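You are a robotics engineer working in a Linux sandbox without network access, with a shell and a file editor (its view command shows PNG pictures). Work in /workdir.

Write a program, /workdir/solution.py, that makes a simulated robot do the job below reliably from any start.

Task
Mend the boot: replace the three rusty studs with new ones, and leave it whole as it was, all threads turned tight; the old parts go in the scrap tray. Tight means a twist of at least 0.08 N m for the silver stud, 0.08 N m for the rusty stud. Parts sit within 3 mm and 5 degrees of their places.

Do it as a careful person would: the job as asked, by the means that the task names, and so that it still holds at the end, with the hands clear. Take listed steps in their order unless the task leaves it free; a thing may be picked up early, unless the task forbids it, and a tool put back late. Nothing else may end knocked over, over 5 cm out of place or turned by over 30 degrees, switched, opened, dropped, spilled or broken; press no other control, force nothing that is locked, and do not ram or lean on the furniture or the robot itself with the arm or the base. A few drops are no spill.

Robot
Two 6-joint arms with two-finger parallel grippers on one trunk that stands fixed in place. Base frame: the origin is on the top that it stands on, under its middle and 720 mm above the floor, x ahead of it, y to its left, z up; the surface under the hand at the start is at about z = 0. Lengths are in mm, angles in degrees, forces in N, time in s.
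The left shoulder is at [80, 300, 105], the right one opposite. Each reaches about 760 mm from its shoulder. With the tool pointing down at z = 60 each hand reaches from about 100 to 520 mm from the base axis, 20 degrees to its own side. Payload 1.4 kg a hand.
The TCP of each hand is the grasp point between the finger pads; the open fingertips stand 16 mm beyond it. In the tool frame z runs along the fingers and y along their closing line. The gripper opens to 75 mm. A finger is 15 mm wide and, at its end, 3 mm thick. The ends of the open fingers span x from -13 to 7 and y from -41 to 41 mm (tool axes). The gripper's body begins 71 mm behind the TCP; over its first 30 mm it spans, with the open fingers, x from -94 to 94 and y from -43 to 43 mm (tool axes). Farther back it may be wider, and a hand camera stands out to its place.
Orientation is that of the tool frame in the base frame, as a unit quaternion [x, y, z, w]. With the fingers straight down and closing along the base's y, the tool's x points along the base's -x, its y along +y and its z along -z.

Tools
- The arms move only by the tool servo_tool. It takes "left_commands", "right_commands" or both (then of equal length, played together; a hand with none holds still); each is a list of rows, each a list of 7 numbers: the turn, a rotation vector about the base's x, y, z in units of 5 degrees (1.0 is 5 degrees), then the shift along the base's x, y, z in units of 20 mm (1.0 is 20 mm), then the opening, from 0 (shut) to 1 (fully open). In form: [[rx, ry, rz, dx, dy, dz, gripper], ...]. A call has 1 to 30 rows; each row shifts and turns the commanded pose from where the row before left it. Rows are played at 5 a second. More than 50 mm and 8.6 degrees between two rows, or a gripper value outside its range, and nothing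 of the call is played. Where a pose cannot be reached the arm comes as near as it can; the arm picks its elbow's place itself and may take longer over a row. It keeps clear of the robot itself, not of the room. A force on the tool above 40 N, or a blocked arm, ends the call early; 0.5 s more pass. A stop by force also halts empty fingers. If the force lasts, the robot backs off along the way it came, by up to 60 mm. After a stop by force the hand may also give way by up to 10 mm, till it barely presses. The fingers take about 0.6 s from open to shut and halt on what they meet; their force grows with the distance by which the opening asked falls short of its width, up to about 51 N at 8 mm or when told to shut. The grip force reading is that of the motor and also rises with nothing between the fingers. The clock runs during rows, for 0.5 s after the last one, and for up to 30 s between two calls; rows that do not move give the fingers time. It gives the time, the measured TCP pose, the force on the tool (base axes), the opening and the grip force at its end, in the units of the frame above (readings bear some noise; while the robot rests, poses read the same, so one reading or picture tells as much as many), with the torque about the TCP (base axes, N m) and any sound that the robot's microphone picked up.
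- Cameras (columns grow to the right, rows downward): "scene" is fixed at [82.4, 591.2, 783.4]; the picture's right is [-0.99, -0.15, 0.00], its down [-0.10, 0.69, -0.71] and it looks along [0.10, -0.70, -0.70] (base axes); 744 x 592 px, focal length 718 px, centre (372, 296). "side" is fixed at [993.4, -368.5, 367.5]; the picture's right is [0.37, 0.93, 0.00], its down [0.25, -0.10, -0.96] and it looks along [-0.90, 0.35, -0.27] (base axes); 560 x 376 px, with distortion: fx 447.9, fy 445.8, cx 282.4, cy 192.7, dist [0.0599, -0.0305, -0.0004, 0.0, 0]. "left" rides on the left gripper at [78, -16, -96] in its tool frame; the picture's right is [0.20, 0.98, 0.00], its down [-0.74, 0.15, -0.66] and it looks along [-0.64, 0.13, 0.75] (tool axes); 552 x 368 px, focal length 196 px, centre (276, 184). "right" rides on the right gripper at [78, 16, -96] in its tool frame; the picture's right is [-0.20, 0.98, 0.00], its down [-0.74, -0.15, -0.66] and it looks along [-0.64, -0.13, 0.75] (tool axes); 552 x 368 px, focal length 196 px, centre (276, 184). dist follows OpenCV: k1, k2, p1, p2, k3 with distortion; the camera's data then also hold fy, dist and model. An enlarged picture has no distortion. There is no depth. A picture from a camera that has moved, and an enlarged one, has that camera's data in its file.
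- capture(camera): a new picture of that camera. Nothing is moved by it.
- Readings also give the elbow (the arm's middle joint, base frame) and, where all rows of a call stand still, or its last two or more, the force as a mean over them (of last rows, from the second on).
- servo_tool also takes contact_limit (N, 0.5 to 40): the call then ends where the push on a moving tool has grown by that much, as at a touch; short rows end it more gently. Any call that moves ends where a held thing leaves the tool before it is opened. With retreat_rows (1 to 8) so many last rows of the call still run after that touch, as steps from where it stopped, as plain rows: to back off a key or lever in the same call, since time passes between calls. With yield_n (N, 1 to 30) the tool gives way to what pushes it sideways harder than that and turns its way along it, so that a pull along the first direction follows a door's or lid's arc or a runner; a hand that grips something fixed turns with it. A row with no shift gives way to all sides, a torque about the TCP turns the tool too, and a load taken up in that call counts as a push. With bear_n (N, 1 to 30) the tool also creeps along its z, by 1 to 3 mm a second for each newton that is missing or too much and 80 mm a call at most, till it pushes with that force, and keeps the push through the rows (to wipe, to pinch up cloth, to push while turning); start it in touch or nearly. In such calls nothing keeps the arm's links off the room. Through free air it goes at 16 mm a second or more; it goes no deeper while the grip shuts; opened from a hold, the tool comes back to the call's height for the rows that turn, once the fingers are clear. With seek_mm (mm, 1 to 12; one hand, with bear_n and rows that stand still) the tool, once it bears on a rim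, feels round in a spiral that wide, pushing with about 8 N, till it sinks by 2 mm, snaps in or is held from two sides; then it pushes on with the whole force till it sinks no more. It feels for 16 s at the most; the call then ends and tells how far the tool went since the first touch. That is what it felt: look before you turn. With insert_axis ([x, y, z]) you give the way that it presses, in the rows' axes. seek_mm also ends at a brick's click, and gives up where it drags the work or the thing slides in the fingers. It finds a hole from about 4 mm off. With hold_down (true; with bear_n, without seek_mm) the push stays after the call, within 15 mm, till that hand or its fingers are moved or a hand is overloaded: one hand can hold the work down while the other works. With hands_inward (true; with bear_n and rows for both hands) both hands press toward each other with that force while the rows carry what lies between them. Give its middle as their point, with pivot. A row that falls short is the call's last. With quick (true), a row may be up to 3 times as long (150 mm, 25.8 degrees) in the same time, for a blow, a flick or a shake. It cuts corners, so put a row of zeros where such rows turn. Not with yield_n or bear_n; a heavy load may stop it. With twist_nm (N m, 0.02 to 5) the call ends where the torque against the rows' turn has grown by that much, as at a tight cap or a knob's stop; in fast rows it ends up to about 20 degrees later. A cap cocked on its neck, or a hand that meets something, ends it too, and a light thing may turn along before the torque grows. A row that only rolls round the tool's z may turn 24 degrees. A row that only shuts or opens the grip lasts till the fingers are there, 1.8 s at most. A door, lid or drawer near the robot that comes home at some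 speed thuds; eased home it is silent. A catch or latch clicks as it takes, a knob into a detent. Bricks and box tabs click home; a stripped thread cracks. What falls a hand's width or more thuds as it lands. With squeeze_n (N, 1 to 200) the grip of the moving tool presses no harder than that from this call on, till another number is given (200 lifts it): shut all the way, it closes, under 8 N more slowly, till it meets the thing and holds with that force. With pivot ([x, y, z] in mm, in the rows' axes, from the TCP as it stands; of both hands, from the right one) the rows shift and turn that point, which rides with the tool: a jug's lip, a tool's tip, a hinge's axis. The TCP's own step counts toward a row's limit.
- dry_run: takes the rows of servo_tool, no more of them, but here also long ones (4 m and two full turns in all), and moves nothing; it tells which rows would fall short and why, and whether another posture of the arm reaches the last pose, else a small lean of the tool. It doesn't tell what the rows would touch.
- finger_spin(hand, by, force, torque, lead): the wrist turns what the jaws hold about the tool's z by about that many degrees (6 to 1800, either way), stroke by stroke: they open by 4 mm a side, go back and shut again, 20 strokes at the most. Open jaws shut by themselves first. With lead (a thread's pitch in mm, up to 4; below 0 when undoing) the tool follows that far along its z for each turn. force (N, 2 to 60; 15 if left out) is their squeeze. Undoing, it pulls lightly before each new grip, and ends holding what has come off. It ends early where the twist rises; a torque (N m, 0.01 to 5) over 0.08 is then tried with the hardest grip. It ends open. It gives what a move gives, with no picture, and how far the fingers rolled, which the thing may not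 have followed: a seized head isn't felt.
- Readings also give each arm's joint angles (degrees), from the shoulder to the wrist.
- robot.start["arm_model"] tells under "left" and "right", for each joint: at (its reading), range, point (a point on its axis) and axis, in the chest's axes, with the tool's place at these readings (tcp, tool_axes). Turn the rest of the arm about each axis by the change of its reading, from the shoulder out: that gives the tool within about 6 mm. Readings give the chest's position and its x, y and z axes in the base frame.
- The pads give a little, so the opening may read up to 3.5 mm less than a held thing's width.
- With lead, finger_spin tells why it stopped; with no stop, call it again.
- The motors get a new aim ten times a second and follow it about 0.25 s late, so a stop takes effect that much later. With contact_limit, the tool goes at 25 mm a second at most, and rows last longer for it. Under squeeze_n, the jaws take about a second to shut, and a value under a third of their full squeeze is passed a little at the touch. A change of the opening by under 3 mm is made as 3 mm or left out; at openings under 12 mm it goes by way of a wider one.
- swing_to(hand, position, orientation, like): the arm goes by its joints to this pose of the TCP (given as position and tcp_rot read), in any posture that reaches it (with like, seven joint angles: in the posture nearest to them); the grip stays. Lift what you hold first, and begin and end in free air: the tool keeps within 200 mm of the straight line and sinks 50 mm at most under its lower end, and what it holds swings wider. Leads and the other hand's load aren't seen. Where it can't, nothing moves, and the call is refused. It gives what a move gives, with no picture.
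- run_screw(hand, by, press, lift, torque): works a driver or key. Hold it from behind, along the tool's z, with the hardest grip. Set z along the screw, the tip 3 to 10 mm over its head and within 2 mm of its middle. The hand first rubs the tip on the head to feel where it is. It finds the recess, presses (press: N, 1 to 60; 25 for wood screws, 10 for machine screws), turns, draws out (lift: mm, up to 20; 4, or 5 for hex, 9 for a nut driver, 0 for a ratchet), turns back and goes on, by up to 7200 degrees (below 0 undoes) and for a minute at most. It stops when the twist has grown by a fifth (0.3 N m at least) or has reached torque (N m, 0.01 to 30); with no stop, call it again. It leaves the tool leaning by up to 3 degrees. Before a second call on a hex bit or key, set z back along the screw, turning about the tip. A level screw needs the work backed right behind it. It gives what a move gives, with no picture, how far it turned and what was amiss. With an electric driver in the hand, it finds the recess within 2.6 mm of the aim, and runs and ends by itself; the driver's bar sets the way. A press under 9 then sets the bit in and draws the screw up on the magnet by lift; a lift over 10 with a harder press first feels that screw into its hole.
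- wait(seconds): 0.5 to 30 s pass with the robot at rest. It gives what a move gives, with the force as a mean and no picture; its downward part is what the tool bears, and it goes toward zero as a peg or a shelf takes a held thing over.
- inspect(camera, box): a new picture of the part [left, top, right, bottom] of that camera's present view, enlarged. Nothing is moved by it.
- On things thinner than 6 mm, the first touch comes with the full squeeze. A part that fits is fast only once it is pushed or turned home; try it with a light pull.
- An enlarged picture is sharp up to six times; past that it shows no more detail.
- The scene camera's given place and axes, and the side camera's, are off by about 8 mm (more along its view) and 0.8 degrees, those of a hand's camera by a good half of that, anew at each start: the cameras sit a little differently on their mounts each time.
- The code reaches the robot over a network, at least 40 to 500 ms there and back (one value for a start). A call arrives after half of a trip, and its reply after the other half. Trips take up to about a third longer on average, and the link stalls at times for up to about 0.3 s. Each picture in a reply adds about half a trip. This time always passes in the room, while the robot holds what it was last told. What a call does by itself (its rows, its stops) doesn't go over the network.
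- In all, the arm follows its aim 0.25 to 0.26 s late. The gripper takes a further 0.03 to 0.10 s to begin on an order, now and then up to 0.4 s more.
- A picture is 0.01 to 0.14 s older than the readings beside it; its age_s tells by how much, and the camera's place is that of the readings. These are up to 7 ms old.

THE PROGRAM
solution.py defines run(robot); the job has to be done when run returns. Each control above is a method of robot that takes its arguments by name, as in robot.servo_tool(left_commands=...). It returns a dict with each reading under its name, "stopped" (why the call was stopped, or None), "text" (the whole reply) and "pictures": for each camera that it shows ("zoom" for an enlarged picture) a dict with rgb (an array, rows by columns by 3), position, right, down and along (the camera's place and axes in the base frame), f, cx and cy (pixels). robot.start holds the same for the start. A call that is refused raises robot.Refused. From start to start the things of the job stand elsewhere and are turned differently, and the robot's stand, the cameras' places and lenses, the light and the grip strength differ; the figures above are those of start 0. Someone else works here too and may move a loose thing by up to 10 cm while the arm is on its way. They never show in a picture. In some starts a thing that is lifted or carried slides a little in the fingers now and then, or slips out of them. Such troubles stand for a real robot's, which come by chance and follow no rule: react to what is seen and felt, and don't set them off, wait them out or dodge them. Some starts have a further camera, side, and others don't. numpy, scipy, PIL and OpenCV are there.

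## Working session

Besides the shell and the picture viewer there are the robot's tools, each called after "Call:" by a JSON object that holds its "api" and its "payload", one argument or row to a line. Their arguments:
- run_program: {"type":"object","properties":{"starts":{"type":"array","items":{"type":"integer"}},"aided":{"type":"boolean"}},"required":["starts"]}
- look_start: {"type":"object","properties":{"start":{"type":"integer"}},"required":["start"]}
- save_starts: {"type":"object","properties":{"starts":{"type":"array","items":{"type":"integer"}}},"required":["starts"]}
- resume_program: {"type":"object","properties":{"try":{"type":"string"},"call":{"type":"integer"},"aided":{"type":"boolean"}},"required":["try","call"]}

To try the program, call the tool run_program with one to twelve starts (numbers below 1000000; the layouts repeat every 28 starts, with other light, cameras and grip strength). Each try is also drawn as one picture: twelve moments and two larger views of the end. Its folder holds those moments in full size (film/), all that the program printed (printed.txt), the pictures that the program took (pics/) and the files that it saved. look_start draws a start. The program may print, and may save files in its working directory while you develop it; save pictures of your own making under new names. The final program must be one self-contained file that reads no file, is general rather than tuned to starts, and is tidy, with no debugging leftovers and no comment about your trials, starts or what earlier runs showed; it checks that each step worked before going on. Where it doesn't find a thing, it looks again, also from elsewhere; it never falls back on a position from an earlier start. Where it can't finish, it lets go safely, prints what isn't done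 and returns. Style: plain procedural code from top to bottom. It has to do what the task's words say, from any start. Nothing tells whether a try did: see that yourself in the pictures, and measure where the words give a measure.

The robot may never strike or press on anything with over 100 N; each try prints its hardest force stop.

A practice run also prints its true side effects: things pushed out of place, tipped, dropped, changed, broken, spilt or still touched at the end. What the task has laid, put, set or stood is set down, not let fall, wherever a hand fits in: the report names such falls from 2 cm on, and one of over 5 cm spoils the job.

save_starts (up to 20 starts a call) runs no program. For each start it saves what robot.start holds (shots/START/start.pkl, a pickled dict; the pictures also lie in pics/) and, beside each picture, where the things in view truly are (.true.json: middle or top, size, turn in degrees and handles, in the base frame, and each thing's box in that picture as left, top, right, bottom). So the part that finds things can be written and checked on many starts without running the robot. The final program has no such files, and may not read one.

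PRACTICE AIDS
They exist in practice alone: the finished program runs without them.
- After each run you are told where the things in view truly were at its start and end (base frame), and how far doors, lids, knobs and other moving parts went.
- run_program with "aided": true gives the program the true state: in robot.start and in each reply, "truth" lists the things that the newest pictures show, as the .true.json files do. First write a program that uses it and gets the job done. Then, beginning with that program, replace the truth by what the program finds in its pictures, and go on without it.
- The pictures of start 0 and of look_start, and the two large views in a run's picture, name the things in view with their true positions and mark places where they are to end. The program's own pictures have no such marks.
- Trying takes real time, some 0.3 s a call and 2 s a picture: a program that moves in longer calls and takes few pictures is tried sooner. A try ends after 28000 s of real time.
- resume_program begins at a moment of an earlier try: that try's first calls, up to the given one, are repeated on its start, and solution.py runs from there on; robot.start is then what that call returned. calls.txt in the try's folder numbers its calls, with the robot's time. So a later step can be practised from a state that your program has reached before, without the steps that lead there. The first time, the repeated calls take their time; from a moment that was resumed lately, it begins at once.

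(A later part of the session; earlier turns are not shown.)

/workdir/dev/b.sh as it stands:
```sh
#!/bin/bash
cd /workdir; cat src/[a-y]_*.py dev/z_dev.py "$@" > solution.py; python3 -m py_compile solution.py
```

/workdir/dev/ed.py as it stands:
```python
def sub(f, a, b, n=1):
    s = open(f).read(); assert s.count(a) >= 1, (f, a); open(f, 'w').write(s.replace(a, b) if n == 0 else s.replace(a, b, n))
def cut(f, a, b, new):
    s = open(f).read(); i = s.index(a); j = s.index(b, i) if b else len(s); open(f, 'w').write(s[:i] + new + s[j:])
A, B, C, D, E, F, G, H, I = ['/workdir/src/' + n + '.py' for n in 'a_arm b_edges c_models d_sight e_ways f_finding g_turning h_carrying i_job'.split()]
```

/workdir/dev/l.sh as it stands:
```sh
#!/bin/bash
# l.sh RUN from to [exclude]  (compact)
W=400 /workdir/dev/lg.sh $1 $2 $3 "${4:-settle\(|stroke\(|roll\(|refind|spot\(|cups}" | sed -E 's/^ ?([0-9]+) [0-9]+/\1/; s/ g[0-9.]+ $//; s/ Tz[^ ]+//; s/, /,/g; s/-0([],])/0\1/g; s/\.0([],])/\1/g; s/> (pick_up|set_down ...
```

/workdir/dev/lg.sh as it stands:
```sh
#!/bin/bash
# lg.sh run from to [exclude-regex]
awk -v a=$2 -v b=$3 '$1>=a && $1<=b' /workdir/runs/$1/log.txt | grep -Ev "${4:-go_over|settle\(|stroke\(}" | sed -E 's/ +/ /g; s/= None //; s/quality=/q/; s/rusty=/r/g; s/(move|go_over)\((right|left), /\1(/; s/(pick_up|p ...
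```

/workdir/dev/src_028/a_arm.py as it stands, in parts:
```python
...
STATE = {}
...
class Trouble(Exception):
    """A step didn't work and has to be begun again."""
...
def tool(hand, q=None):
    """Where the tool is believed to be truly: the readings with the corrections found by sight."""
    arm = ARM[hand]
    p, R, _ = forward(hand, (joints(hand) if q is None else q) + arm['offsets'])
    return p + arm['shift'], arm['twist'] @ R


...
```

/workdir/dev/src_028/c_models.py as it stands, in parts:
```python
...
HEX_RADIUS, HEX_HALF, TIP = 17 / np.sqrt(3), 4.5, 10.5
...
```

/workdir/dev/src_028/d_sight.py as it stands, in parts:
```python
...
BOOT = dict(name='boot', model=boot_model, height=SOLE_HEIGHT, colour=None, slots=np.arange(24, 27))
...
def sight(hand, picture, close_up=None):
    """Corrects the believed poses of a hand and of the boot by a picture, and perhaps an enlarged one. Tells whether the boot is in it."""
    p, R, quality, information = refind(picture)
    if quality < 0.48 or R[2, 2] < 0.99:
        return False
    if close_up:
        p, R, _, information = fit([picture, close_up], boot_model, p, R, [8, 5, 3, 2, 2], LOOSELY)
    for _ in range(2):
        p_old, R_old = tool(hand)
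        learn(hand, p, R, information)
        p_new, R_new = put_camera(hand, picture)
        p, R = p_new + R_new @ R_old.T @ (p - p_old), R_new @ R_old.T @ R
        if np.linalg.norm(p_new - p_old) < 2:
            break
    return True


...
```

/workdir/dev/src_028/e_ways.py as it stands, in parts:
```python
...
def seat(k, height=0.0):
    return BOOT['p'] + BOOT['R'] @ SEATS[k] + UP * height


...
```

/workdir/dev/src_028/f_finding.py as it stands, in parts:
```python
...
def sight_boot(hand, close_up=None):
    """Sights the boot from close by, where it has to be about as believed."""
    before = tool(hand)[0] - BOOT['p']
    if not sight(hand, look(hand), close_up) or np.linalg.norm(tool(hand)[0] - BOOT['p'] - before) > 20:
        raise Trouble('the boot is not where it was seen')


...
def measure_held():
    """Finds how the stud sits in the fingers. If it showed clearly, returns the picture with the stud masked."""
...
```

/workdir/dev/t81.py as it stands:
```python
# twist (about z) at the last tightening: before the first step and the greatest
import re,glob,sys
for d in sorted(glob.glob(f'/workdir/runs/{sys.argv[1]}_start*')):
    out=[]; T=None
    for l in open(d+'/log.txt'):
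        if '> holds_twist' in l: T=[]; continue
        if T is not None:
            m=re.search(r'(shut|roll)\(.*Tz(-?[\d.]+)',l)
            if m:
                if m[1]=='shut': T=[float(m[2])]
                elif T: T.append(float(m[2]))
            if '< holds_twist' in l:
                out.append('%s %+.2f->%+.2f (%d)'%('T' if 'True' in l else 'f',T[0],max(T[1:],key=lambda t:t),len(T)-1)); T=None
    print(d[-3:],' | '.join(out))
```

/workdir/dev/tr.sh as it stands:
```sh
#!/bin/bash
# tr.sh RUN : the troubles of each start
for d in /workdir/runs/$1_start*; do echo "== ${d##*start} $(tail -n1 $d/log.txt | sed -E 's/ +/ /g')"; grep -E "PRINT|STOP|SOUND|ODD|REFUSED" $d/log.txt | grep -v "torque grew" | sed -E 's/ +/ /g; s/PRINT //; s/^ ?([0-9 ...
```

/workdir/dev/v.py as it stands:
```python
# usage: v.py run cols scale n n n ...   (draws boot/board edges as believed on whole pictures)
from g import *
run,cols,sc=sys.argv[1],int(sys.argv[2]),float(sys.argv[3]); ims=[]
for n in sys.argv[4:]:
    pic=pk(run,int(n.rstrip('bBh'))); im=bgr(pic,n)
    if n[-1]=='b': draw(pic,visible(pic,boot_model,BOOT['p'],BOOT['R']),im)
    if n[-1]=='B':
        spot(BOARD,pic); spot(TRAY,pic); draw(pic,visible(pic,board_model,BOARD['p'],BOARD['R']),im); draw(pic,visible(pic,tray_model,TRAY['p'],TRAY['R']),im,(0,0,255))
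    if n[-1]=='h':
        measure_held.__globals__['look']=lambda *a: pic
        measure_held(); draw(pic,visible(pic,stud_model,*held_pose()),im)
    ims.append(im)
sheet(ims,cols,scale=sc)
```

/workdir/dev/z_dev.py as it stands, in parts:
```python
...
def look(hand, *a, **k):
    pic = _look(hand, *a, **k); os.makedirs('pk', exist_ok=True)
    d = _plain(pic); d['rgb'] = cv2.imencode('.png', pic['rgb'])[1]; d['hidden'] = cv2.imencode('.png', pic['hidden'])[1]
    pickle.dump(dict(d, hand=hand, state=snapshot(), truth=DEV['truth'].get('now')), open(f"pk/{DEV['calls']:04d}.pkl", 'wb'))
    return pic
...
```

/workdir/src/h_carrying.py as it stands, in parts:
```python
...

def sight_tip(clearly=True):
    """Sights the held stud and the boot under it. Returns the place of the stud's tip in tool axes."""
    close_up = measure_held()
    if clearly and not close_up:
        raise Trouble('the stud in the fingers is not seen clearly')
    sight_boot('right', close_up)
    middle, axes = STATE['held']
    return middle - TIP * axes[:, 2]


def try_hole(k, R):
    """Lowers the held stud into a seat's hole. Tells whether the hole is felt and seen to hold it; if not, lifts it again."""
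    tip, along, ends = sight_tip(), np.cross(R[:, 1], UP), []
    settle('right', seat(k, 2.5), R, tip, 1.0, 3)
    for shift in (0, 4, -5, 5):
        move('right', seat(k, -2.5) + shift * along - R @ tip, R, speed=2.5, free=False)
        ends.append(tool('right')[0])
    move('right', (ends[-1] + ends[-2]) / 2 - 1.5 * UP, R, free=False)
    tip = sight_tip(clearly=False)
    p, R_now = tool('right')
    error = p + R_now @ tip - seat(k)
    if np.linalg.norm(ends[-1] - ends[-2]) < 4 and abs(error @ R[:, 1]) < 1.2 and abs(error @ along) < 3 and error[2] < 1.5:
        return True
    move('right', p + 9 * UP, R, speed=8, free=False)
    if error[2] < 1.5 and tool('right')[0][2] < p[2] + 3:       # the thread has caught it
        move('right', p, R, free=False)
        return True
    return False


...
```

```bash
cd /workdir; cp -r src dev/src_029; cat > dev/p6.py <<'EOF'
from ed import *
cut(H, '''def sight_tip(clearly=True):''', '''def try_hole(k, R):''', '''def held_tip():
    """The place of the held stud's tip, in tool axes."""
    middle, axes = STATE['held']
    return middle - TIP * axes[:, 2]


def sight_tip():
    """Sights the held stud and the boot under it. Returns the place of the stud's tip in tool axes."""
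    close_up = measure_held()
    if not close_up:
        raise Trouble('the stud in the fingers is not seen clearly')
    sight_boot('right', close_up)
    return held_tip()


''')
sub(H, '''    tip = sight_tip(clearly=False)
    p, R_now = tool('right')
    error = p + R_now @ tip - seat(k)
''', '''    sight('right', close_up=measure_held(), picture=look('right'))
    p, R_now = tool('right')
    error = p + R_now @ held_tip() - seat(k)
''')
sub(D, '''    if quality < 0.48 or R[2, 2] < 0.99:''', '''    if quality < (0.43 if np.linalg.norm(p - BOOT['p']) < 4 else 0.48) or R[2, 2] < 0.99:''')
sub(H, '''    sight('right', close_up=measure_held(), picture=look('right'))
''', '''    close_up = measure_held()
    sight('right', look('right'), close_up)
''')
EOF
cd dev; python p6.py; cd ..; dev/b.sh; grep -h "refind" runs/02[89]_start*/log.txt | awk '{for(i=1;i<=NF;i++) if($i ~ /^q0/) print substr($i,2,4)}' | sort | uniq -c | awk '$2<0.56' | tr '\n' ';'
```

```text
      1 0.47;      2 0.49;      1 0.52;      3 0.55;
```

Call:
{"api": "run_program", "payload": {
  "starts": [253,255,257,263,265,266,268,269,270,272,273,274]
}}

```text
start 253: the program ran to its end; ended at 1390 s after 850 calls; force stops 0; side effects: none; picture: runs/030_start253/film.png
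truly, at the start (base frame, mm): football boot middle [153.0, -22.0, 57.0], turned -106.0 degrees; silver stud middle [209.0, -384.0, 9.0], turned -96.0 degrees; silver stud middle [201.0, 66.0, 120.0], turned -106.0 degrees; silver stud middle [117.0, -38.0, 120.0], turned -106.0 degrees; silver stud middle [320.0, -212.0, 9.0], turned -115.0 degrees; silver stud middle [249.0, -484.0, 9.0], turned -106.0 degrees; silver stud middle [156.0, -108.0, 120.0], turned -106.0 degrees; rusty stud middle [159.0, 78.0, 120.0], turned -106.0 degrees; rusty stud middle [175.0, -54.0, 120.0], turned -106.0 degrees; rusty stud middle [106.0, -94.0, 120.0], turned -106.0 degrees; scrap tray top [368.0, -349.0, 12.0], turned 49.0 degrees; black right sandal middle [416.0, 260.0, 40.0], turned 136.0 degrees; scrap tray middle [368.0, -349.0, 19.0], turned 49.0 degrees; stud board middle [332.0, -368.0, 9.0], turned -87.0 degrees; cotton swab middle [568.0, 389.0, 27.0], turned -74.0 degrees; cotton swab middle [565.0, 396.0, 23.0], turned -99.0 degrees
truly, at the end (base frame, mm): football boot middle [153.0, -22.0, 57.0], turned -106.0 degrees; silver stud middle [175.0, -54.0, 120.0], turned -97.0 degrees; silver stud middle [201.0, 66.0, 120.0], turned -106.0 degrees; silver stud middle [117.0, -38.0, 120.0], turned -106.0 degrees; silver stud middle [159.0, 78.0, 120.0], turned -128.0 degrees; silver stud middle [106.0, -94.0, 120.0], turned -128.0 degrees; silver stud middle [156.0, -108.0, 120.0], turned -106.0 degrees; rusty stud middle [328.0, -348.0, 21.0], turned 64.0 degrees; rusty stud middle [382.0, -333.0, 24.0], turned 172.0 degrees; rusty stud middle [346.0, -369.0, 21.0], turned -65.0 degrees; scrap tray top [368.0, -349.0, 12.0], turned 49.0 degrees; stud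 board middle [332.0, -368.0, 9.0], turned -86.0 degrees; scrap tray middle [368.0, -349.0, 19.0], turned 49.0 degrees; black right sandal middle [416.0, 260.0, 40.0], turned 136.0 degrees; cream brush cup middle [310.0, -570.0, 48.0], turned -90.0 degrees; black sandal sole middle [563.0, -405.0, 15.0], turned -88.0 degrees
truly, parts that move: steel pump dish slides from 0 (shut) to 6 (open) mm: -0 at the start, -0 to -0 on the way, -0 at the end
[850] troubles 0: The boot is mended.

start 255: the program ran to its end; ended at 1506 s after 772 calls; force stops 0; side effects: none; picture: runs/030_start255/film.png
truly, at the start (base frame, mm): football boot middle [196.0, 57.0, 57.0], turned -86.0 degrees; silver stud middle [232.0, -287.0, 9.0], turned 91.0 degrees; silver stud middle [212.0, 157.0, 120.0], turned -86.0 degrees; silver stud middle [168.0, 31.0, 120.0], turned -86.0 degrees; silver stud middle [228.0, -115.0, 9.0], turned -60.0 degrees; silver stud middle [340.0, -369.0, 9.0], turned 179.0 degrees; silver stud middle [227.0, -22.0, 120.0], turned -86.0 degrees; rusty stud middle [169.0, 154.0, 120.0], turned -86.0 degrees; rusty stud middle [228.0, 35.0, 120.0], turned -86.0 degrees; rusty stud middle [175.0, -26.0, 120.0], turned -86.0 degrees; scrap tray top [430.0, -236.0, 12.0], turned -88.0 degrees; black right sandal middle [416.0, 360.0, 40.0], turned 136.0 degrees; scrap tray middle [430.0, -236.0, 19.0], turned -88.0 degrees; stud board middle [390.0, -237.0, 9.0], turned -88.0 degrees; pale blue toothbrush middle [415.0, 191.0, 7.0], turned 95.0 degrees; cream brush cup middle [310.0, -470.0, 48.0], turned -90.0 degrees
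truly, at the end (base frame, mm): football boot middle [196.0, 57.0, 57.0], turned -87.0 degrees; silver stud middle [169.0, 155.0, 120.0], turned -17.0 degrees; silver stud middle [212.0, 157.0, 120.0], turned -87.0 degrees; silver stud middle [168.0, 31.0, 120.0], turned -87.0 degrees; silver stud middle [175.0, -25.0, 120.0], turned -166.0 degrees; silver stud middle [227.0, 35.0, 120.0], turned 113.0 degrees; silver stud middle [227.0, -22.0, 120.0], turned -87.0 degrees; rusty stud middle [422.0, -246.0, 21.0], turned -79.0 degrees; rusty stud middle [421.0, -193.0, 21.0], turned 98.0 degrees; rusty stud middle [450.0, -280.0, 24.0], turned 69.0 degrees; scrap tray top [430.0, -236.0, 12.0], turned -88.0 degrees; cream brush cup middle [310.0, -470.0, 48.0], turned -90.0 degrees; stud board middle [390.0, -237.0, 9.0], turned -88.0 degrees; black right sandal middle [416.0, 360.0, 40.0], turned 136.0 degrees; scrap tray middle [430.0, -236.0, 19.0], turned -88.0 degrees; sponge middle [450.0, -510.0, 16.0]
[772] troubles 1: The boot is mended.

start 257: the program ran to its end; ended at 1227 s after 776 calls; force stops 0; side effects: none; picture: runs/030_start257/film.png
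truly, at the start (base frame, mm): football boot middle [149.0, 56.0, 57.0], turned -75.0 degrees; silver stud middle [346.0, -349.0, 17.0], turned 37.0 degrees; silver stud middle [143.0, 157.0, 120.0], turned -75.0 degrees; silver stud middle [126.0, 24.0, 120.0], turned -75.0 degrees; silver stud middle [204.0, -345.0, 9.0], turned 59.0 degrees; silver stud middle [229.0, -139.0, 9.0], turned 2.0 degrees; silver stud middle [195.0, -16.0, 120.0], turned -75.0 degrees; rusty stud middle [102.0, 145.0, 120.0], turned -75.0 degrees; rusty stud middle [184.0, 40.0, 120.0], turned -75.0 degrees; rusty stud middle [145.0, -30.0, 120.0], turned -75.0 degrees; scrap tray top [431.0, -185.0, 12.0], turned 117.0 degrees; black right sandal middle [416.0, 360.0, 40.0], turned 136.0 degrees; stud board middle [398.0, -254.0, 9.0], turned -86.0 degrees; pale blue toothbrush middle [415.0, 191.0, 7.0], turned 95.0 degrees; scrap tray middle [431.0, -185.0, 19.0], turned 117.0 degrees; cream brush cup middle [310.0, -470.0, 48.0], turned -90.0 degrees
truly, at the end (base frame, mm): football boot middle [149.0, 56.0, 57.0], turned -75.0 degrees; silver stud middle [259.0, -463.0, 9.0], turned 62.0 degrees; silver stud middle [144.0, 157.0, 120.0], turned -75.0 degrees; silver stud middle [126.0, 25.0, 120.0], turned -75.0 degrees; silver stud middle [184.0, 40.0, 120.0], turned -145.0 degrees; silver stud middle [102.0, 145.0, 120.0], turned 178.0 degrees; silver stud middle [195.0, -16.0, 120.0], turned -75.0 degrees; rusty stud middle [432.0, -203.0, 21.0], turned -85.0 degrees; rusty stud middle [425.0, -149.0, 21.0], turned -57.0 degrees; rusty stud middle [461.0, -222.0, 21.0], turned 111.0 degrees; scrap tray top [431.0, -185.0, 12.0], turned 117.0 degrees; cream brush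 cup middle [310.0, -470.0, 48.0], turned -90.0 degrees; stud board middle [398.0, -254.0, 9.0], turned -86.0 degrees; black right sandal middle [416.0, 360.0, 40.0], turned 136.0 degrees; scrap tray middle [431.0, -185.0, 19.0], turned 117.0 degrees; sponge middle [450.0, -510.0, 16.0]
truly, parts that move: steel pump dish slides from 0 (shut) to 6 (open) mm: -0 at the start, -0 to -0 on the way, -0 at the end
[776] troubles 8: Not done: seat 5 has no tight new stud

start 263: the program ran to its end; ended at 1754 s after 1001 calls; force stops 0; side effects: none; picture: runs/030_start263/film.png
truly, at the start (base frame, mm): football boot middle [178.0, 94.0, 57.0], turned -87.0 degrees; silver stud middle [259.0, -266.0, 17.0], turned -127.0 degrees; silver stud middle [195.0, 193.0, 120.0], turned -87.0 degrees; silver stud middle [149.0, 68.0, 120.0], turned -87.0 degrees; silver stud middle [341.0, -363.0, 9.0], turned -99.0 degrees; silver stud middle [308.0, -335.0, 17.0], turned 76.0 degrees; silver stud middle [208.0, 14.0, 120.0], turned -87.0 degrees; rusty stud middle [152.0, 191.0, 120.0], turned -87.0 degrees; rusty stud middle [209.0, 71.0, 120.0], turned -87.0 degrees; rusty stud middle [156.0, 11.0, 120.0], turned -87.0 degrees; scrap tray top [419.0, -180.0, 12.0], turned 173.0 degrees; black right sandal middle [416.0, 360.0, 40.0], turned 136.0 degrees; stud board middle [372.0, -254.0, 9.0], turned -102.0 degrees; pale blue toothbrush middle [415.0, 191.0, 7.0], turned 95.0 degrees; scrap tray middle [419.0, -180.0, 19.0], turned 173.0 degrees; cream brush cup middle [310.0, -470.0, 48.0], turned -90.0 degrees
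truly, at the end (base frame, mm): football boot middle [177.0, 94.0, 57.0], turned -88.0 degrees; silver stud middle [151.0, 191.0, 120.0], turned -134.0 degrees; silver stud middle [194.0, 193.0, 120.0], turned -88.0 degrees; silver stud middle [148.0, 68.0, 120.0], turned -88.0 degrees; silver stud middle [208.0, 70.0, 120.0], turned -129.0 degrees; silver stud middle [154.0, 11.0, 120.0], turned -143.0 degrees; silver stud middle [206.0, 13.0, 120.0], turned -88.0 degrees; rusty stud middle [434.0, -167.0, 24.0], turned -45.0 degrees; rusty stud middle [454.0, -191.0, 21.0], turned 96.0 degrees; rusty stud middle [377.0, -177.0, 21.0], turned 66.0 degrees; scrap tray top [434.0, -168.0, 12.0], turned 170.0 degrees; cream brush cup middle [310.0, -470.0, 48.0], turned -90.0 degrees; stud board middle [372.0, -254.0, 9.0], turned -102.0 degrees; black right sandal middle [416.0, 360.0, 40.0], turned 136.0 degrees; scrap tray middle [434.0, -168.0, 19.0], turned 170.0 degrees; sponge middle [450.0, -510.0, 16.0]
truly, parts that move: steel pump dish slides from 0 (shut) to 6 (open) mm: -0 at the start, -0 to -0 on the way, -0 at the end
[1001] troubles 5: The boot is mended.

start 265: the program ran to its end; ended at 1480 s after 811 calls; force stops 0; side effects: none; picture: runs/030_start265/film.png
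truly, at the start (base frame, mm): football boot middle [165.0, -2.0, 57.0], turned -78.0 degrees; silver stud middle [245.0, -339.0, 17.0], turned 172.0 degrees; silver stud middle [165.0, 99.0, 120.0], turned -78.0 degrees; silver stud middle [141.0, -32.0, 120.0], turned -78.0 degrees; silver stud middle [444.0, -260.0, 9.0], turned 141.0 degrees; silver stud middle [334.0, -205.0, 9.0], turned -75.0 degrees; silver stud middle [208.0, -76.0, 120.0], turned -78.0 degrees; rusty stud middle [123.0, 90.0, 120.0], turned -78.0 degrees; rusty stud middle [200.0, -19.0, 120.0], turned -78.0 degrees; rusty stud middle [157.0, -87.0, 120.0], turned -78.0 degrees; scrap tray top [370.0, -380.0, 12.0], turned -114.0 degrees; black right sandal middle [416.0, 260.0, 40.0], turned 136.0 degrees; scrap tray middle [370.0, -380.0, 19.0], turned -114.0 degrees; stud board middle [347.0, -372.0, 9.0], turned -114.0 degrees; pale blue toothbrush middle [415.0, 91.0, 7.0], turned 95.0 degrees; clear swab tub middle [585.0, 392.0, 35.0], turned -90.0 degrees
truly, at the end (base frame, mm): football boot middle [165.0, -2.0, 57.0], turned -78.0 degrees; silver stud middle [156.0, -87.0, 120.0], turned -97.0 degrees; silver stud middle [165.0, 99.0, 120.0], turned -78.0 degrees; silver stud middle [140.0, -32.0, 120.0], turned -78.0 degrees; silver stud middle [199.0, -20.0, 120.0], turned 111.0 degrees; silver stud middle [123.0, 90.0, 120.0], turned -125.0 degrees; silver stud middle [207.0, -76.0, 120.0], turned -78.0 degrees; rusty stud middle [378.0, -376.0, 21.0], turned 96.0 degrees; rusty stud middle [347.0, -416.0, 24.0], turned 106.0 degrees; rusty stud middle [369.0, -335.0, 24.0], turned 7.0 degrees; scrap tray top [370.0, -380.0, 12.0], turned -114.0 degrees; stud board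 middle [347.0, -372.0, 9.0], turned -114.0 degrees; scrap tray middle [370.0, -380.0, 19.0], turned -114.0 degrees; cream brush cup middle [310.0, -570.0, 48.0], turned -90.0 degrees; black right sandal middle [416.0, 260.0, 40.0], turned 136.0 degrees; white wipe middle [475.0, -91.0, 30.0], its own corners [[470.0, -13.0, 26.0], [408.0, -155.0, 2.0], [522.0, -179.0, 0.0], [494.0, -19.0, 24.0]], 58% lying open
truly, parts that move: steel pump dish slides from 0 (shut) to 6 (open) mm: -0 at the start, -0 to -0 on the way, -0 at the end
[811] troubles 1: The boot is mended.

start 266: the program ran to its end; ended at 1383 s after 849 calls; force stops 0; side effects: none; picture: runs/030_start266/film.png
truly, at the start (base frame, mm): football boot middle [171.0, 33.0, 57.0], turned -103.0 degrees; silver stud middle [335.0, -344.0, 17.0], turned 147.0 degrees; silver stud middle [214.0, 124.0, 120.0], turned -103.0 degrees; silver stud middle [136.0, 15.0, 120.0], turned -103.0 degrees; silver stud middle [397.0, -139.0, 9.0], turned -92.0 degrees; silver stud middle [279.0, -194.0, 17.0], turned 161.0 degrees; silver stud middle [179.0, -52.0, 120.0], turned -103.0 degrees; rusty stud middle [172.0, 134.0, 120.0], turned -103.0 degrees; rusty stud middle [195.0, 2.0, 120.0], turned -103.0 degrees; rusty stud middle [128.0, -41.0, 120.0], turned -103.0 degrees; scrap tray top [428.0, -305.0, 12.0], turned 99.0 degrees; scrap tray middle [428.0, -305.0, 19.0], turned 99.0 degrees; black right sandal middle [416.0, 360.0, 40.0], turned 136.0 degrees; stud board middle [394.0, -248.0, 9.0], turned -84.0 degrees; pale blue toothbrush middle [415.0, 191.0, 7.0], turned 95.0 degrees; cream brush cup middle [310.0, -470.0, 48.0], turned -90.0 degrees
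truly, at the end (base frame, mm): football boot middle [171.0, 33.0, 57.0], turned -102.0 degrees; silver stud middle [171.0, 134.0, 120.0], turned 178.0 degrees; silver stud middle [213.0, 125.0, 120.0], turned -102.0 degrees; silver stud middle [137.0, 15.0, 120.0], turned -102.0 degrees; silver stud middle [128.0, -41.0, 120.0], turned -166.0 degrees; silver stud middle [195.0, 3.0, 120.0], turned -159.0 degrees; silver stud middle [179.0, -52.0, 120.0], turned -102.0 degrees; rusty stud middle [427.0, -289.0, 21.0], turned -152.0 degrees; rusty stud middle [422.0, -347.0, 24.0], turned 101.0 degrees; rusty stud middle [439.0, -309.0, 22.0], turned 75.0 degrees; scrap tray top [428.0, -305.0, 12.0], turned 99.0 degrees; cream brush cup middle [310.0, -470.0, 48.0], turned -90.0 degrees; stud board middle [394.0, -248.0, 9.0], turned -84.0 degrees; scrap tray middle [428.0, -305.0, 19.0], turned 99.0 degrees; black right sandal middle [416.0, 360.0, 40.0], turned 136.0 degrees; sponge middle [450.0, -510.0, 16.0]
[849] troubles 0: The boot is mended.

start 268: the program ran to its end; ended at 1538 s after 787 calls; force stops 0; side effects: none; picture: runs/030_start268/film.png
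truly, at the start (base frame, mm): football boot middle [182.0, 17.0, 57.0], turned -81.0 degrees; silver stud middle [285.0, -200.0, 9.0], turned -120.0 degrees; silver stud middle [187.0, 118.0, 120.0], turned -81.0 degrees; silver stud middle [156.0, -12.0, 120.0], turned -81.0 degrees; silver stud middle [247.0, -428.0, 17.0], turned 95.0 degrees; silver stud middle [321.0, -474.0, 9.0], turned -112.0 degrees; silver stud middle [221.0, -59.0, 120.0], turned -81.0 degrees; rusty stud middle [145.0, 111.0, 120.0], turned -81.0 degrees; rusty stud middle [216.0, -2.0, 120.0], turned -81.0 degrees; rusty stud middle [170.0, -68.0, 120.0], turned -81.0 degrees; scrap tray top [399.0, -307.0, 12.0], turned -164.0 degrees; black right sandal middle [416.0, 260.0, 40.0], turned 136.0 degrees; scrap tray middle [399.0, -307.0, 19.0], turned -164.0 degrees; stud board middle [350.0, -356.0, 9.0], turned -88.0 degrees; pale blue toothbrush middle [415.0, 91.0, 7.0], turned 95.0 degrees; black sandal sole middle [594.0, -347.0, 15.0], turned -77.0 degrees
truly, at the end (base frame, mm): football boot middle [182.0, 17.0, 57.0], turned -81.0 degrees; silver stud middle [145.0, 111.0, 120.0], turned -138.0 degrees; silver stud middle [187.0, 118.0, 120.0], turned -81.0 degrees; silver stud middle [156.0, -12.0, 120.0], turned -81.0 degrees; silver stud middle [170.0, -68.0, 120.0], turned -111.0 degrees; silver stud middle [216.0, -2.0, 120.0], turned 75.0 degrees; silver stud middle [221.0, -59.0, 120.0], turned -81.0 degrees; rusty stud middle [352.0, -326.0, 21.0], turned 113.0 degrees; rusty stud middle [386.0, -325.0, 21.0], turned 80.0 degrees; rusty stud middle [407.0, -292.0, 21.0], turned 121.0 degrees; scrap tray top [399.0, -307.0, 12.0], turned -164.0 degrees;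 stud board middle [350.0, -356.0, 9.0], turned -88.0 degrees; scrap tray middle [399.0, -307.0, 19.0], turned -164.0 degrees; cream brush cup middle [310.0, -570.0, 48.0], turned -90.0 degrees; black right sandal middle [416.0, 260.0, 40.0], turned 136.0 degrees; cotton swab middle [565.0, 396.0, 23.0], turned -99.0 degrees
[787] troubles 0: The boot is mended.

start 269: the program ran to its end; ended at 1970 s after 1127 calls; force stops 0; side effects: none; picture: runs/030_start269/film.png
truly, at the start (base frame, mm): football boot middle [130.0, -30.0, 57.0], turned -82.0 degrees; silver stud middle [200.0, -263.0, 9.0], turned -31.0 degrees; silver stud middle [138.0, 71.0, 120.0], turned -82.0 degrees; silver stud middle [104.0, -58.0, 120.0], turned -82.0 degrees; silver stud middle [358.0, -223.0, 17.0], turned -168.0 degrees; silver stud middle [239.0, -432.0, 9.0], turned -25.0 degrees; silver stud middle [167.0, -107.0, 120.0], turned -82.0 degrees; rusty stud middle [96.0, 65.0, 120.0], turned -82.0 degrees; rusty stud middle [163.0, -50.0, 120.0], turned -82.0 degrees; rusty stud middle [115.0, -114.0, 120.0], turned -82.0 degrees; scrap tray top [370.0, -338.0, 12.0], turned -107.0 degrees; black right sandal middle [416.0, 310.0, 40.0], turned 136.0 degrees; scrap tray middle [370.0, -338.0, 19.0], turned -107.0 degrees; stud board middle [335.0, -305.0, 9.0], turned -90.0 degrees; pale blue toothbrush middle [415.0, 141.0, 7.0], turned 95.0 degrees; black sandal sole middle [573.0, -287.0, 15.0], turned -75.0 degrees
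truly, at the end (base frame, mm): football boot middle [129.0, -29.0, 57.0], turned -82.0 degrees; silver stud middle [115.0, -114.0, 120.0], turned -85.0 degrees; silver stud middle [136.0, 71.0, 120.0], turned -82.0 degrees; silver stud middle [103.0, -58.0, 120.0], turned -82.0 degrees; silver stud middle [162.0, -49.0, 120.0], turned -126.0 degrees; silver stud middle [94.0, 65.0, 120.0], turned -113.0 degrees; silver stud middle [167.0, -106.0, 120.0], turned -82.0 degrees; rusty stud middle [374.0, -333.0, 21.0], turned -173.0 degrees; rusty stud middle [327.0, -364.0, 21.0], turned 36.0 degrees; rusty stud middle [370.0, -377.0, 21.0], turned 18.0 degrees; scrap tray top [370.0, -338.0, 12.0], turned -107.0 degrees; stud board middle [335.0, -305.0, 9.0], turned -90.0 degrees; scrap tray middle [370.0, -338.0, 19.0], turned -107.0 degrees; cream brush cup middle [310.0, -520.0, 48.0], turned -90.0 degrees; black right sandal middle [416.0, 310.0, 40.0], turned 136.0 degrees; sponge middle [450.0, -560.0, 16.0]
truly, parts that move: steel pump dish slides from 0 (shut) to 6 (open) mm: -0 at the start, -0 to -0 on the way, -0 at the end
[1127] troubles 1: The boot is mended.

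start 270: the program ran to its end; ended at 1608 s after 1140 calls; force stops 1, the hardest at 40 N; side effects: none; picture: runs/030_start270/film.png
truly, at the start (base frame, mm): football boot middle [134.0, 44.0, 57.0], turned -94.0 degrees; silver stud middle [371.0, -158.0, 9.0], turned 105.0 degrees; silver stud middle [163.0, 141.0, 120.0], turned -94.0 degrees; silver stud middle [103.0, 22.0, 120.0], turned -94.0 degrees; silver stud middle [223.0, -154.0, 9.0], turned 134.0 degrees; silver stud middle [210.0, -192.0, 9.0], turned -47.0 degrees; silver stud middle [155.0, -39.0, 120.0], turned -94.0 degrees; rusty stud middle [120.0, 144.0, 120.0], turned -94.0 degrees; rusty stud middle [163.0, 17.0, 120.0], turned -94.0 degrees; rusty stud middle [103.0, -36.0, 120.0], turned -94.0 degrees; scrap tray top [356.0, -320.0, 12.0], turned 11.0 degrees; scrap tray middle [356.0, -320.0, 19.0], turned 11.0 degrees; black right sandal middle [416.0, 360.0, 40.0], turned 136.0 degrees; stud board middle [327.0, -274.0, 9.0], turned -95.0 degrees; pale blue toothbrush middle [415.0, 191.0, 7.0], turned 95.0 degrees; cream brush cup middle [310.0, -470.0, 48.0], turned -90.0 degrees
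truly, at the end (base frame, mm): football boot middle [134.0, 44.0, 57.0], turned -94.0 degrees; silver stud middle [162.0, 18.0, 120.0], turned -31.0 degrees; silver stud middle [163.0, 141.0, 120.0], turned -94.0 degrees; silver stud middle [102.0, 22.0, 120.0], turned -94.0 degrees; silver stud middle [120.0, 144.0, 120.0], turned 171.0 degrees; silver stud middle [102.0, -35.0, 120.0], turned -158.0 degrees; silver stud middle [154.0, -39.0, 120.0], turned -94.0 degrees; rusty stud middle [362.0, -319.0, 21.0], turned -117.0 degrees; rusty stud middle [334.0, -323.0, 21.0], turned 145.0 degrees; rusty stud middle [391.0, -328.0, 21.0], turned 50.0 degrees; scrap tray top [356.0, -320.0, 12.0], turned 11.0 degrees; scrap tray middle [356.0, -320.0, 19.0], turned 11.0 degrees; stud board middle [327.0, -274.0, 9.0], turned -95.0 degrees; cream brush cup middle [310.0, -470.0, 48.0], turned -90.0 degrees; black right sandal middle [416.0, 360.0, 40.0], turned 136.0 degrees; sponge middle [450.0, -510.0, 16.0]
truly, parts that move: steel pump dish slides from 0 (shut) to 6 (open) mm: -0 at the start, -0 to -0 on the way, -0 at the end
[1140] troubles 1: The boot is mended.

start 272: the program ran to its end; ended at 1293 s after 786 calls; force stops 0; side effects: none; picture: runs/030_start272/film.png
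truly, at the start (base frame, mm): football boot middle [209.0, 42.0, 57.0], turned -96.0 degrees; silver stud middle [229.0, -312.0, 17.0], turned 65.0 degrees; silver stud middle [240.0, 138.0, 120.0], turned -96.0 degrees; silver stud middle [177.0, 21.0, 120.0], turned -96.0 degrees; silver stud middle [202.0, -202.0, 9.0], turned -119.0 degrees; silver stud middle [314.0, -377.0, 9.0], turned 140.0 degrees; silver stud middle [227.0, -41.0, 120.0], turned -96.0 degrees; rusty stud middle [197.0, 143.0, 120.0], turned -96.0 degrees; rusty stud middle [237.0, 15.0, 120.0], turned -96.0 degrees; rusty stud middle [175.0, -36.0, 120.0], turned -96.0 degrees; scrap tray top [375.0, -255.0, 12.0], turned -90.0 degrees; scrap tray middle [375.0, -255.0, 19.0], turned -90.0 degrees; black right sandal middle [416.0, 360.0, 40.0], turned 136.0 degrees; stud board middle [335.0, -255.0, 9.0], turned -90.0 degrees; pale blue toothbrush middle [415.0, 191.0, 7.0], turned 95.0 degrees; black sandal sole middle [567.0, -286.0, 15.0], turned -77.0 degrees
truly, at the end (base frame, mm): football boot middle [209.0, 43.0, 57.0], turned -96.0 degrees; silver stud middle [175.0, -36.0, 120.0], turned -139.0 degrees; silver stud middle [240.0, 139.0, 120.0], turned -96.0 degrees; silver stud middle [177.0, 21.0, 120.0], turned -96.0 degrees; silver stud middle [237.0, 15.0, 120.0], turned -134.0 degrees; silver stud middle [198.0, 143.0, 120.0], turned -147.0 degrees; silver stud middle [227.0, -41.0, 120.0], turned -96.0 degrees; rusty stud middle [374.0, -267.0, 21.0], turned -65.0 degrees; rusty stud middle [373.0, -208.0, 21.0], turned 150.0 degrees; rusty stud middle [359.0, -294.0, 24.0], turned 109.0 degrees; scrap tray top [375.0, -255.0, 12.0], turned -90.0 degrees; stud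 board middle [335.0, -255.0, 9.0], turned -90.0 degrees; cream brush cup middle [310.0, -470.0, 48.0], turned -90.0 degrees; scrap tray middle [375.0, -255.0, 19.0], turned -90.0 degrees; black right sandal middle [416.0, 360.0, 40.0], turned 136.0 degrees; sponge middle [450.0, -510.0, 16.0]
[786] troubles 1: The boot is mended.

start 273: the program ran to its end; ended at 1335 s after 876 calls; force stops 0; side effects: none; picture: runs/030_start273/film.png
truly, at the start (base frame, mm): football boot middle [145.0, 48.0, 57.0], turned -78.0 degrees; silver stud middle [234.0, -168.0, 9.0], turned -152.0 degrees; silver stud middle [145.0, 149.0, 120.0], turned -78.0 degrees; silver stud middle [121.0, 18.0, 120.0], turned -78.0 degrees; silver stud middle [331.0, -122.0, 9.0], turned 104.0 degrees; silver stud middle [327.0, -151.0, 9.0], turned 100.0 degrees; silver stud middle [187.0, -26.0, 120.0], turned -78.0 degrees; rusty stud middle [103.0, 140.0, 120.0], turned -78.0 degrees; rusty stud middle [179.0, 31.0, 120.0], turned -78.0 degrees; rusty stud middle [136.0, -37.0, 120.0], turned -78.0 degrees; scrap tray top [399.0, -255.0, 12.0], turned 79.0 degrees; scrap tray middle [399.0, -255.0, 19.0], turned 79.0 degrees; black right sandal middle [416.0, 360.0, 40.0], turned 136.0 degrees; stud board middle [374.0, -272.0, 9.0], turned -88.0 degrees; pale blue toothbrush middle [415.0, 191.0, 7.0], turned 95.0 degrees; cream brush cup middle [310.0, -470.0, 48.0], turned -90.0 degrees
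truly, at the end (base frame, mm): football boot middle [144.0, 49.0, 57.0], turned -78.0 degrees; silver stud middle [103.0, 141.0, 120.0], turned -51.0 degrees; silver stud middle [146.0, 150.0, 120.0], turned -78.0 degrees; silver stud middle [120.0, 19.0, 120.0], turned -78.0 degrees; silver stud middle [179.0, 31.0, 120.0], turned -119.0 degrees; silver stud middle [135.0, -36.0, 120.0], turned 25.0 degrees; silver stud middle [186.0, -26.0, 120.0], turned -78.0 degrees; rusty stud middle [409.0, -262.0, 21.0], turned -73.0 degrees; rusty stud middle [388.0, -281.0, 21.0], turned -179.0 degrees; rusty stud middle [391.0, -208.0, 21.0], turned 38.0 degrees; scrap tray top [398.0, -256.0, 12.0], turned 79.0 degrees; cream brush cup middle [310.0, -470.0, 48.0], turned -90.0 degrees; stud board middle [374.0, -272.0, 9.0], turned -88.0 degrees; black right sandal middle [416.0, 360.0, 40.0], turned 136.0 degrees; scrap tray middle [398.0, -256.0, 19.0], turned 79.0 degrees; sponge middle [450.0, -510.0, 16.0]
truly, parts that move: steel pump dish slides from 0 (shut) to 6 (open) mm: -0 at the start, -0 to -0 on the way, -0 at the end
[876] troubles 1: The boot is mended.

start 274: the program ran to its end; ended at 1268 s after 821 calls; force stops 0; side effects: none; picture: runs/030_start274/film.png
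truly, at the start (base frame, mm): football boot middle [217.0, 30.0, 57.0], turned -91.0 degrees; silver stud middle [250.0, -338.0, 17.0], turned -146.0 degrees; silver stud middle [241.0, 128.0, 120.0], turned -91.0 degrees; silver stud middle [187.0, 6.0, 120.0], turned -91.0 degrees; silver stud middle [241.0, -398.0, 9.0], turned -31.0 degrees; silver stud middle [317.0, -383.0, 9.0], turned 14.0 degrees; silver stud middle [241.0, -52.0, 120.0], turned -91.0 degrees; rusty stud middle [198.0, 129.0, 120.0], turned -91.0 degrees; rusty stud middle [247.0, 5.0, 120.0], turned -91.0 degrees; rusty stud middle [189.0, -51.0, 120.0], turned -91.0 degrees; scrap tray top [356.0, -230.0, 12.0], turned -84.0 degrees; black right sandal middle [416.0, 360.0, 40.0], turned 136.0 degrees; scrap tray middle [356.0, -230.0, 19.0], turned -84.0 degrees; pale blue toothbrush middle [415.0, 191.0, 7.0], turned 95.0 degrees; stud board middle [316.0, -234.0, 9.0], turned -84.0 degrees; black sandal sole middle [570.0, -269.0, 15.0], turned -89.0 degrees
truly, at the end (base frame, mm): football boot middle [217.0, 30.0, 57.0], turned -92.0 degrees; silver stud middle [189.0, -51.0, 120.0], turned -133.0 degrees; silver stud middle [242.0, 128.0, 120.0], turned -92.0 degrees; silver stud middle [187.0, 6.0, 120.0], turned -92.0 degrees; silver stud middle [247.0, 5.0, 120.0], turned -144.0 degrees; silver stud middle [199.0, 129.0, 120.0], turned 172.0 degrees; silver stud middle [241.0, -52.0, 120.0], turned -92.0 degrees; rusty stud middle [346.0, -228.0, 21.0], turned -94.0 degrees; rusty stud middle [343.0, -272.0, 24.0], turned 74.0 degrees; rusty stud middle [363.0, -187.0, 21.0], turned 102.0 degrees; scrap tray top [356.0, -230.0, 12.0], turned -84.0 degrees; cream brush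 cup middle [310.0, -470.0, 48.0], turned -90.0 degrees; stud board middle [317.0, -234.0, 9.0], turned -84.0 degrees; scrap tray middle [356.0, -230.0, 19.0], turned -84.0 degrees; black right sandal middle [416.0, 360.0, 40.0], turned 136.0 degrees; sponge middle [450.0, -510.0, 16.0]
[821] troubles 1: The boot is mended.
```

```bash
cd /workdir; W=150 dev/tr.sh 030 | grep -v "is mended\|^==.* END.*zzz"; python dev/t81.py 030 | cut -c1-110
```

```text
== 253  850 1390 END real 1925 cpu 65
== 255  772 1505 END real 2014 cpu 75
481 STOP stopped in row 16 (right hand): the held thing left the tool; the commanded pose is now the measured one
481 put_in: stopped in row 16 (right hand): the held thing left the tool; the commanded pose is now the measured one
== 257  776 1227 END real 1709 cpu 108
698 put_in: a stud is not where it was seen
   also 708 719 729 740 752 762 773
776 Not done: seat 5 has no tight new stud
== 263 1001 1754 END real 2359 cpu 177
654 STOP stopped in row 5 (right hand): the held thing left the tool; the commanded pose is now the measured one
654 put_in: stopped in row 5 (right hand): the held thing left the tool; the commanded pose is now the measured one
695 put_in: the fingers did not get round a stud
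   also 734 800 846
== 265  811 1480 END real 2015 cpu 71
335 ODD ["right hand out of reach, approached as far as the arm can: row 26 (row 26: the arm would meet the robot's body; short by 18.0 mm and 0.0 deg
336 put_in: the right hand could not go where it was sent
== 266  849 1382 END real 1944 cpu 75
== 268  787 1538 END real 2043 cpu 64
== 269 1127 1970 END real 2511 cpu 74
776 ODD ["right hand out of reach, approached as far as the arm can: row 15 (row 15: the arm would meet the robot's body; short by 10.0 mm and 2.0 deg
777 put_in: the right hand could not go where it was sent
== 270 1140 1608 END real 2223 cpu 74
875 STOP stopped in row 1 (right hand): the force on the tool passed its limit at 40 N (the readings are from after the stop); the commanded pose is n
875 put_in: stopped in row 1 (right hand): the force on the tool passed its limit at 40 N (the readings are from after the stop); the commanded pose i
== 272  786 1293 END real 1846 cpu 74
461 put_in: a stud is not where it was seen
== 273  876 1335 END real 1859 cpu 74
541 put_in: a stud is not where it was seen
== 274  821 1268 END real 1813 cpu 67
513 put_in: a stud is not where it was seen
253 T +0.04->+0.29 (6) | T -0.01->+0.28 (5) | T -0.02->+0.31 (6)
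255 T +0.10->+0.28 (2) | T +0.06->+0.21 (5) | T +0.02->+0.30 (4)
257 T +0.02->+0.27 (6) | T -0.03->+0.34 (4)
263 T -0.02->+0.25 (6) | T -0.02->+0.36 (4) | T +0.05->+0.27 (2)
265 T -0.01->+0.24 (2) | T +0.01->+0.28 (5) | T +0.07->+0.27 (3)
266 T +0.01->+0.27 (5) | T -0.05->+0.20 (5) | T +0.00->+0.19 (3)
268 T -0.02->+0.25 (4) | T +0.02->+0.24 (6) | T -0.02->+0.27 (7)
269 T -0.04->+0.36 (5) | T +0.00->+0.27 (4) | T +0.04->+0.23 (2)
270 T +0.05->+0.34 (5) | T -0.02->+0.32 (6) | T +0.05->+0.25 (2)
272 T -0.03->+0.31 (4) | T +0.06->+0.30 (4) | T -0.03->+0.25 (4)
273 T +0.05->+0.27 (4) | T +0.01->+0.26 (3) | T -0.05->+0.25 (4)
274 T +0.02->+0.29 (6) | T +0.05->+0.24 (5) | T +0.00->+0.28 (3)
```

```bash
cd /workdir; W=170 dev/l.sh 030_start257 686 720 "spot\(" | head -48; cd dev; python v.py 030_start257 3 0.75 695 697 698 707 708 719
```

```text
686 measure_held() = pic ([-0.9,0.2,10.7],<y-198 z[0.95,-0.3,0.03]>) world ([198.9,-324.8,172.2],<y-173 z[-0.98,-0.13,-0.12]>) 
686 plan_laying(list26,([97.8,-542,13],[237.3,-620,13],[93.3,-513.5,13],[331.8,-614,13],[408.3,-56,13],[235.8,-551,13],[306.3,-437,13],[307.8,-546.5,13])) = ([182.7,-402.
687 go_over([182.7,-402.9,54.5],<y-130 z[0.03,0.08,-1]>) -> r [180.4,-402.6,56.4] <y-130 z[0.04,0.08,-1]> F[-0.1,-0.8,1.3] w20.1
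687 > set_down
688 move([182.7,-402.9,27.5],<y-130 z[0.03,0.08,-1]>) -> r [182.9,-401.9,27.6] <y-130 z[0.02,0.09,-1]> F[-0.8,0.8,0.2] w20.1
689 move([182.7,-402.9,22.5],<y-130 z[0.03,0.08,-1]>) -> r [183.8,-404.7,23.1] <y-130 z[0.04,0.07,-1]> F[2.2,-1.3,1.2] w20.1
690 move([182.7,-402.9,19],<y-130 z[0.03,0.08,-1]>) -> r [183.8,-404.4,21.3] <y-129 z[0.04,0.07,-1]> F[0.1,1.5,6] w20.1
691 move([182.7,-402.9,15.5],<y-130 z[0.03,0.08,-1]>) -> r [184.1,-403.8,20.8] <y-129 z[0.04,0.08,-1]> F[-1.8,0.4,10.2] w20.1
692 move([184.1,-403.8,19.8],<y-130 z[0.03,0.08,-1]>) -> r [184.6,-403.3,20.9] <y-129 z[0.04,0.08,-1]> F[-3.4,1.5,4.4] w20.1
694 move([185.8,-404.3,46.5],<y-130 z[0.04,0.07,-1]>) -> r [186.9,-404.6,45.4] <y-130 z[0.04,0.06,-1]> F[-0.1,0.6,-1.7] w30.9
694 < set_down = ([184.6,-403.3,10.2],<y68 z[0.37,0.93,0.05]>) 
695 lying_stud = {p=[185.4,-402,11.4] R=<y67 z[0.39,0.92,-0.01]> q0.50 high=2.85 rFalse} 
695 < lay_down = {p=[185.4,-402,11.4] R=<y67 z[0.39,0.92,-0.01]> rFalse laid=True q0.50 high=2.85 drift=[0,0,2.8]} 
695 > pick_up
695 plan_grip = ([188.7,-394.2,20.6],<y67 z[-0.24,-0.57,-0.79]>,31.00) 
697 go_over([188.7,-394.2,60.6],<y67 z[-0.24,-0.57,-0.79]>) -> r [190,-392.9,59.3] <y67 z[-0.24,-0.56,-0.79]> F[0.5,0.7,0.8] w30.9
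698 lying_stud = {p=[176.6,-394.1,11.7] R=<y65 z[0.43,0.9,-0.02]> q0.07 high=3.08 rFalse} 
698 PRINT put_in: a stud is not where it was seen
698 > put_in(4)
698 > find_loose()
699 go_over([200,-300,181],<y0 z[0,0,-1]>) -> r [201.9,-300.4,180.7] <y0 z[0.09,0,-1]> F[-2,0.8,-1.5] w30.9
700 cups ([301.3,-465.5,95.6])
701 lying_stud = {p=[250.2,-457.6,9.5] R=<y-28 z[0.88,-0.47,0]> q0.58 high=1.01 rFalse} 
702 go_over([234.8,-444.8,181],<y-40 z[0,0,-1]>) -> r [237,-444.8,179.2] <y-40 z[0,0,-1]> F[-0.8,1.8,-1.9] w30.9
703 cups ([302.8,-467.8,97.1])
704 lying_stud = {p=[252.1,-459,9.8] R=<y-28 z[0.88,-0.47,0.01]> q0.63 high=1.29 rFalse} 
704 < find_loose = {p=[252.1,-459,9.8] R=<y-28 z[0.88,-0.47,0.01]> q0.63 high=1.29 rFalse drift=[0,0,1.3]} 
704 > pick_up
704 plan_grip = ([247.7,-459.8,21.2],<y-178 z[0.42,0.01,-0.91]>,35) 
707 reset right [0.6,0.7,0.9,-1.3,0.2,0.8] -> [0.1,0,0.1,-0.1,0,0.1] moved [-0.2,-0.3,0.2] 
707 go_over([247.7,-459.8,61.2],<y-178 z[0.42,0.01,-0.91]>) -> r [246.1,-462,63.6] <y-178 z[0.43,0.02,-0.9]> F[0.5,0.1,-0.2] w35.0
708 lying_stud = {p=[242.8,-457.3,10.6] R=<y-205 z[-0.9,0.43,0.08]> q0.20 high=1.82 rFalse} cpu2
708 PRINT put_in: a stud is not where it was seen
708 > put_in(4)
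708 > find_loose()
709 go_over([200,-300,181],<y0 z[0,0,-1]>) -> r [201.1,-299.6,179.1] <y-1 z[0.09,0.01,-1]> F[-0.1,-1.1,-0.6] w35.0
710 cups ([302.4,-464.9,96.3])
711 lying_stud = {p=[93.6,-525.1,6.7] R=<y-80 z[0.16,-0.93,-0.34]> q0.19 high=-2.87 rFalse} cpu2
712 lying_stud = {p=[250,-636.1,7.7] R=<y-217 z[-0.74,0.57,0.37]> q0.08 high=-1.82 rFalse} 
713 lying_stud = {p=[250.9,-457.4,10.3] R=<y-28 z[0.89,-0.46,0]> q0.58 high=1.76 rFalse} 
714 go_over([235.5,-444.7,181],<y-40 z[0,0,-1]>) -> r [236.7,-444.7,180.6] <y-39 z[0,-0.01,-1]> F[-1.9,2,-2.3] w35.0
715 cups ([304.8,-469.2,96.2])
716 lying_stud = {p=[251.6,-459,10.3] R=<y-28 z[0.88,-0.47,0]> q0.61 high=1.81 rFalse} 
716 < find_loose = {p=[251.6,-459,10.3] R=<y-28 z[0.88,-0.47,0]> q0.61 high=1.81 rFalse drift=[0,0,1.8]} 
716 > pick_up
716 plan_grip = ([247.2,-459.8,21.7],<y-178 z[0.42,0.01,-0.91]>,35) 
718 go_over([247.2,-459.8,61.7],<y-178 z[0.42,0.01,-0.91]>) -> r [245.4,-460.1,60.4] <y-178 z[0.42,0.02,-0.91]> F[-0.2,-0.1,1] w35.0
719 lying_stud = {p=[248,-465.2,12.4] R=<y-2 z[0.99,0.02,-0.11]> q0.12 high=3.42 rFalse} Traceback (most recent call last):
  File "/workdir/dev/v.py", line 5, in <module>
    pic=pk(run,int(n.rstrip('bBh'))); im=bgr(pic,n)
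  File "/workdir/dev/g.py", line 36, in pk
    d=L(f'/workdir/runs/{run}/pk/{n:04d}.pkl'); restore(d['state'])
  File "/workdir/dev/g.py", line 5, in L
    def L(f): return pickle.load(open(f,'rb'))
                                 ~~~~^^^^^^^^
FileNotFoundError: [Errno 2] No such file or directory: '/workdir/runs/030_start257/pk/0697.pkl'
```

View /workdir/pics/v.png

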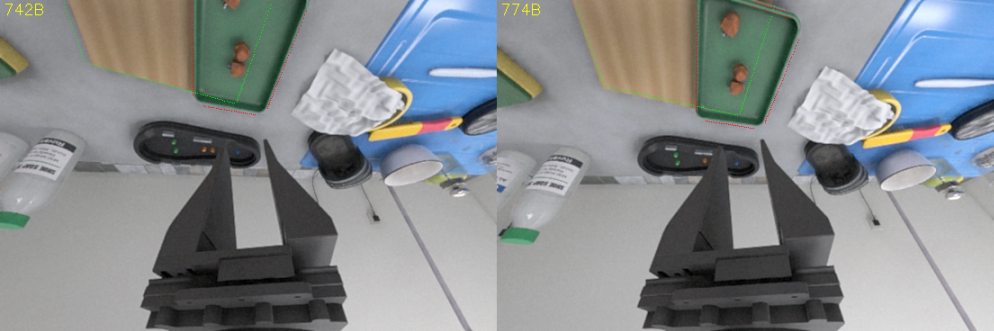

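```bash
cd /workdir/dev; python v.py 030_start257 3 0.7 703 704 708 719 729 740; grep -n "plan_grip" ../runs/030_start257/log.txt | tail -7 | cut -c1-140
```

```text
831: 704   1089    plan_grip({p=[252.1,-459.0,9.8] R=<y-28 z[0.88,-0.47,0.01]> quality=0.63 high=1.29 rusty=False drift=[0.0,0.0,1.3]}) = ([
852: 716   1111    plan_grip({p=[251.6,-459.0,10.3] R=<y-28 z[0.88,-0.47,0.0]> quality=0.61 high=1.81 rusty=False drift=[0.0,0.0,1.8]}) = ([
871: 726   1128    plan_grip({p=[252.2,-458.8,10.4] R=<y-28 z[0.88,-0.47,0.01]> quality=0.59 high=1.90 rusty=False drift=[0.0,0.0,1.9]}) = (
891: 737   1150    plan_grip({p=[252.2,-459.2,10.3] R=<y-28 z[0.88,-0.47,0.01]> quality=0.61 high=1.79 rusty=False drift=[0.0,0.0,1.8]}) = (
912: 749   1172    plan_grip({p=[251.9,-458.7,10.8] R=<y-28 z[0.88,-0.47,0.01]> quality=0.61 high=2.26 rusty=False drift=[0.0,0.0,2.3]}) = (
931: 759   1189    plan_grip({p=[251.6,-458.8,10.2] R=<y-28 z[0.88,-0.47,0.01]> quality=0.61 high=1.68 rusty=False drift=[0.0,0.0,1.7]}) = (
951: 770   1211    plan_grip({p=[252.2,-458.9,10.3] R=<y-28 z[0.88,-0.47,0.01]> quality=0.62 high=1.81 rusty=False drift=[0.0,0.0,1.8]}) = (
```

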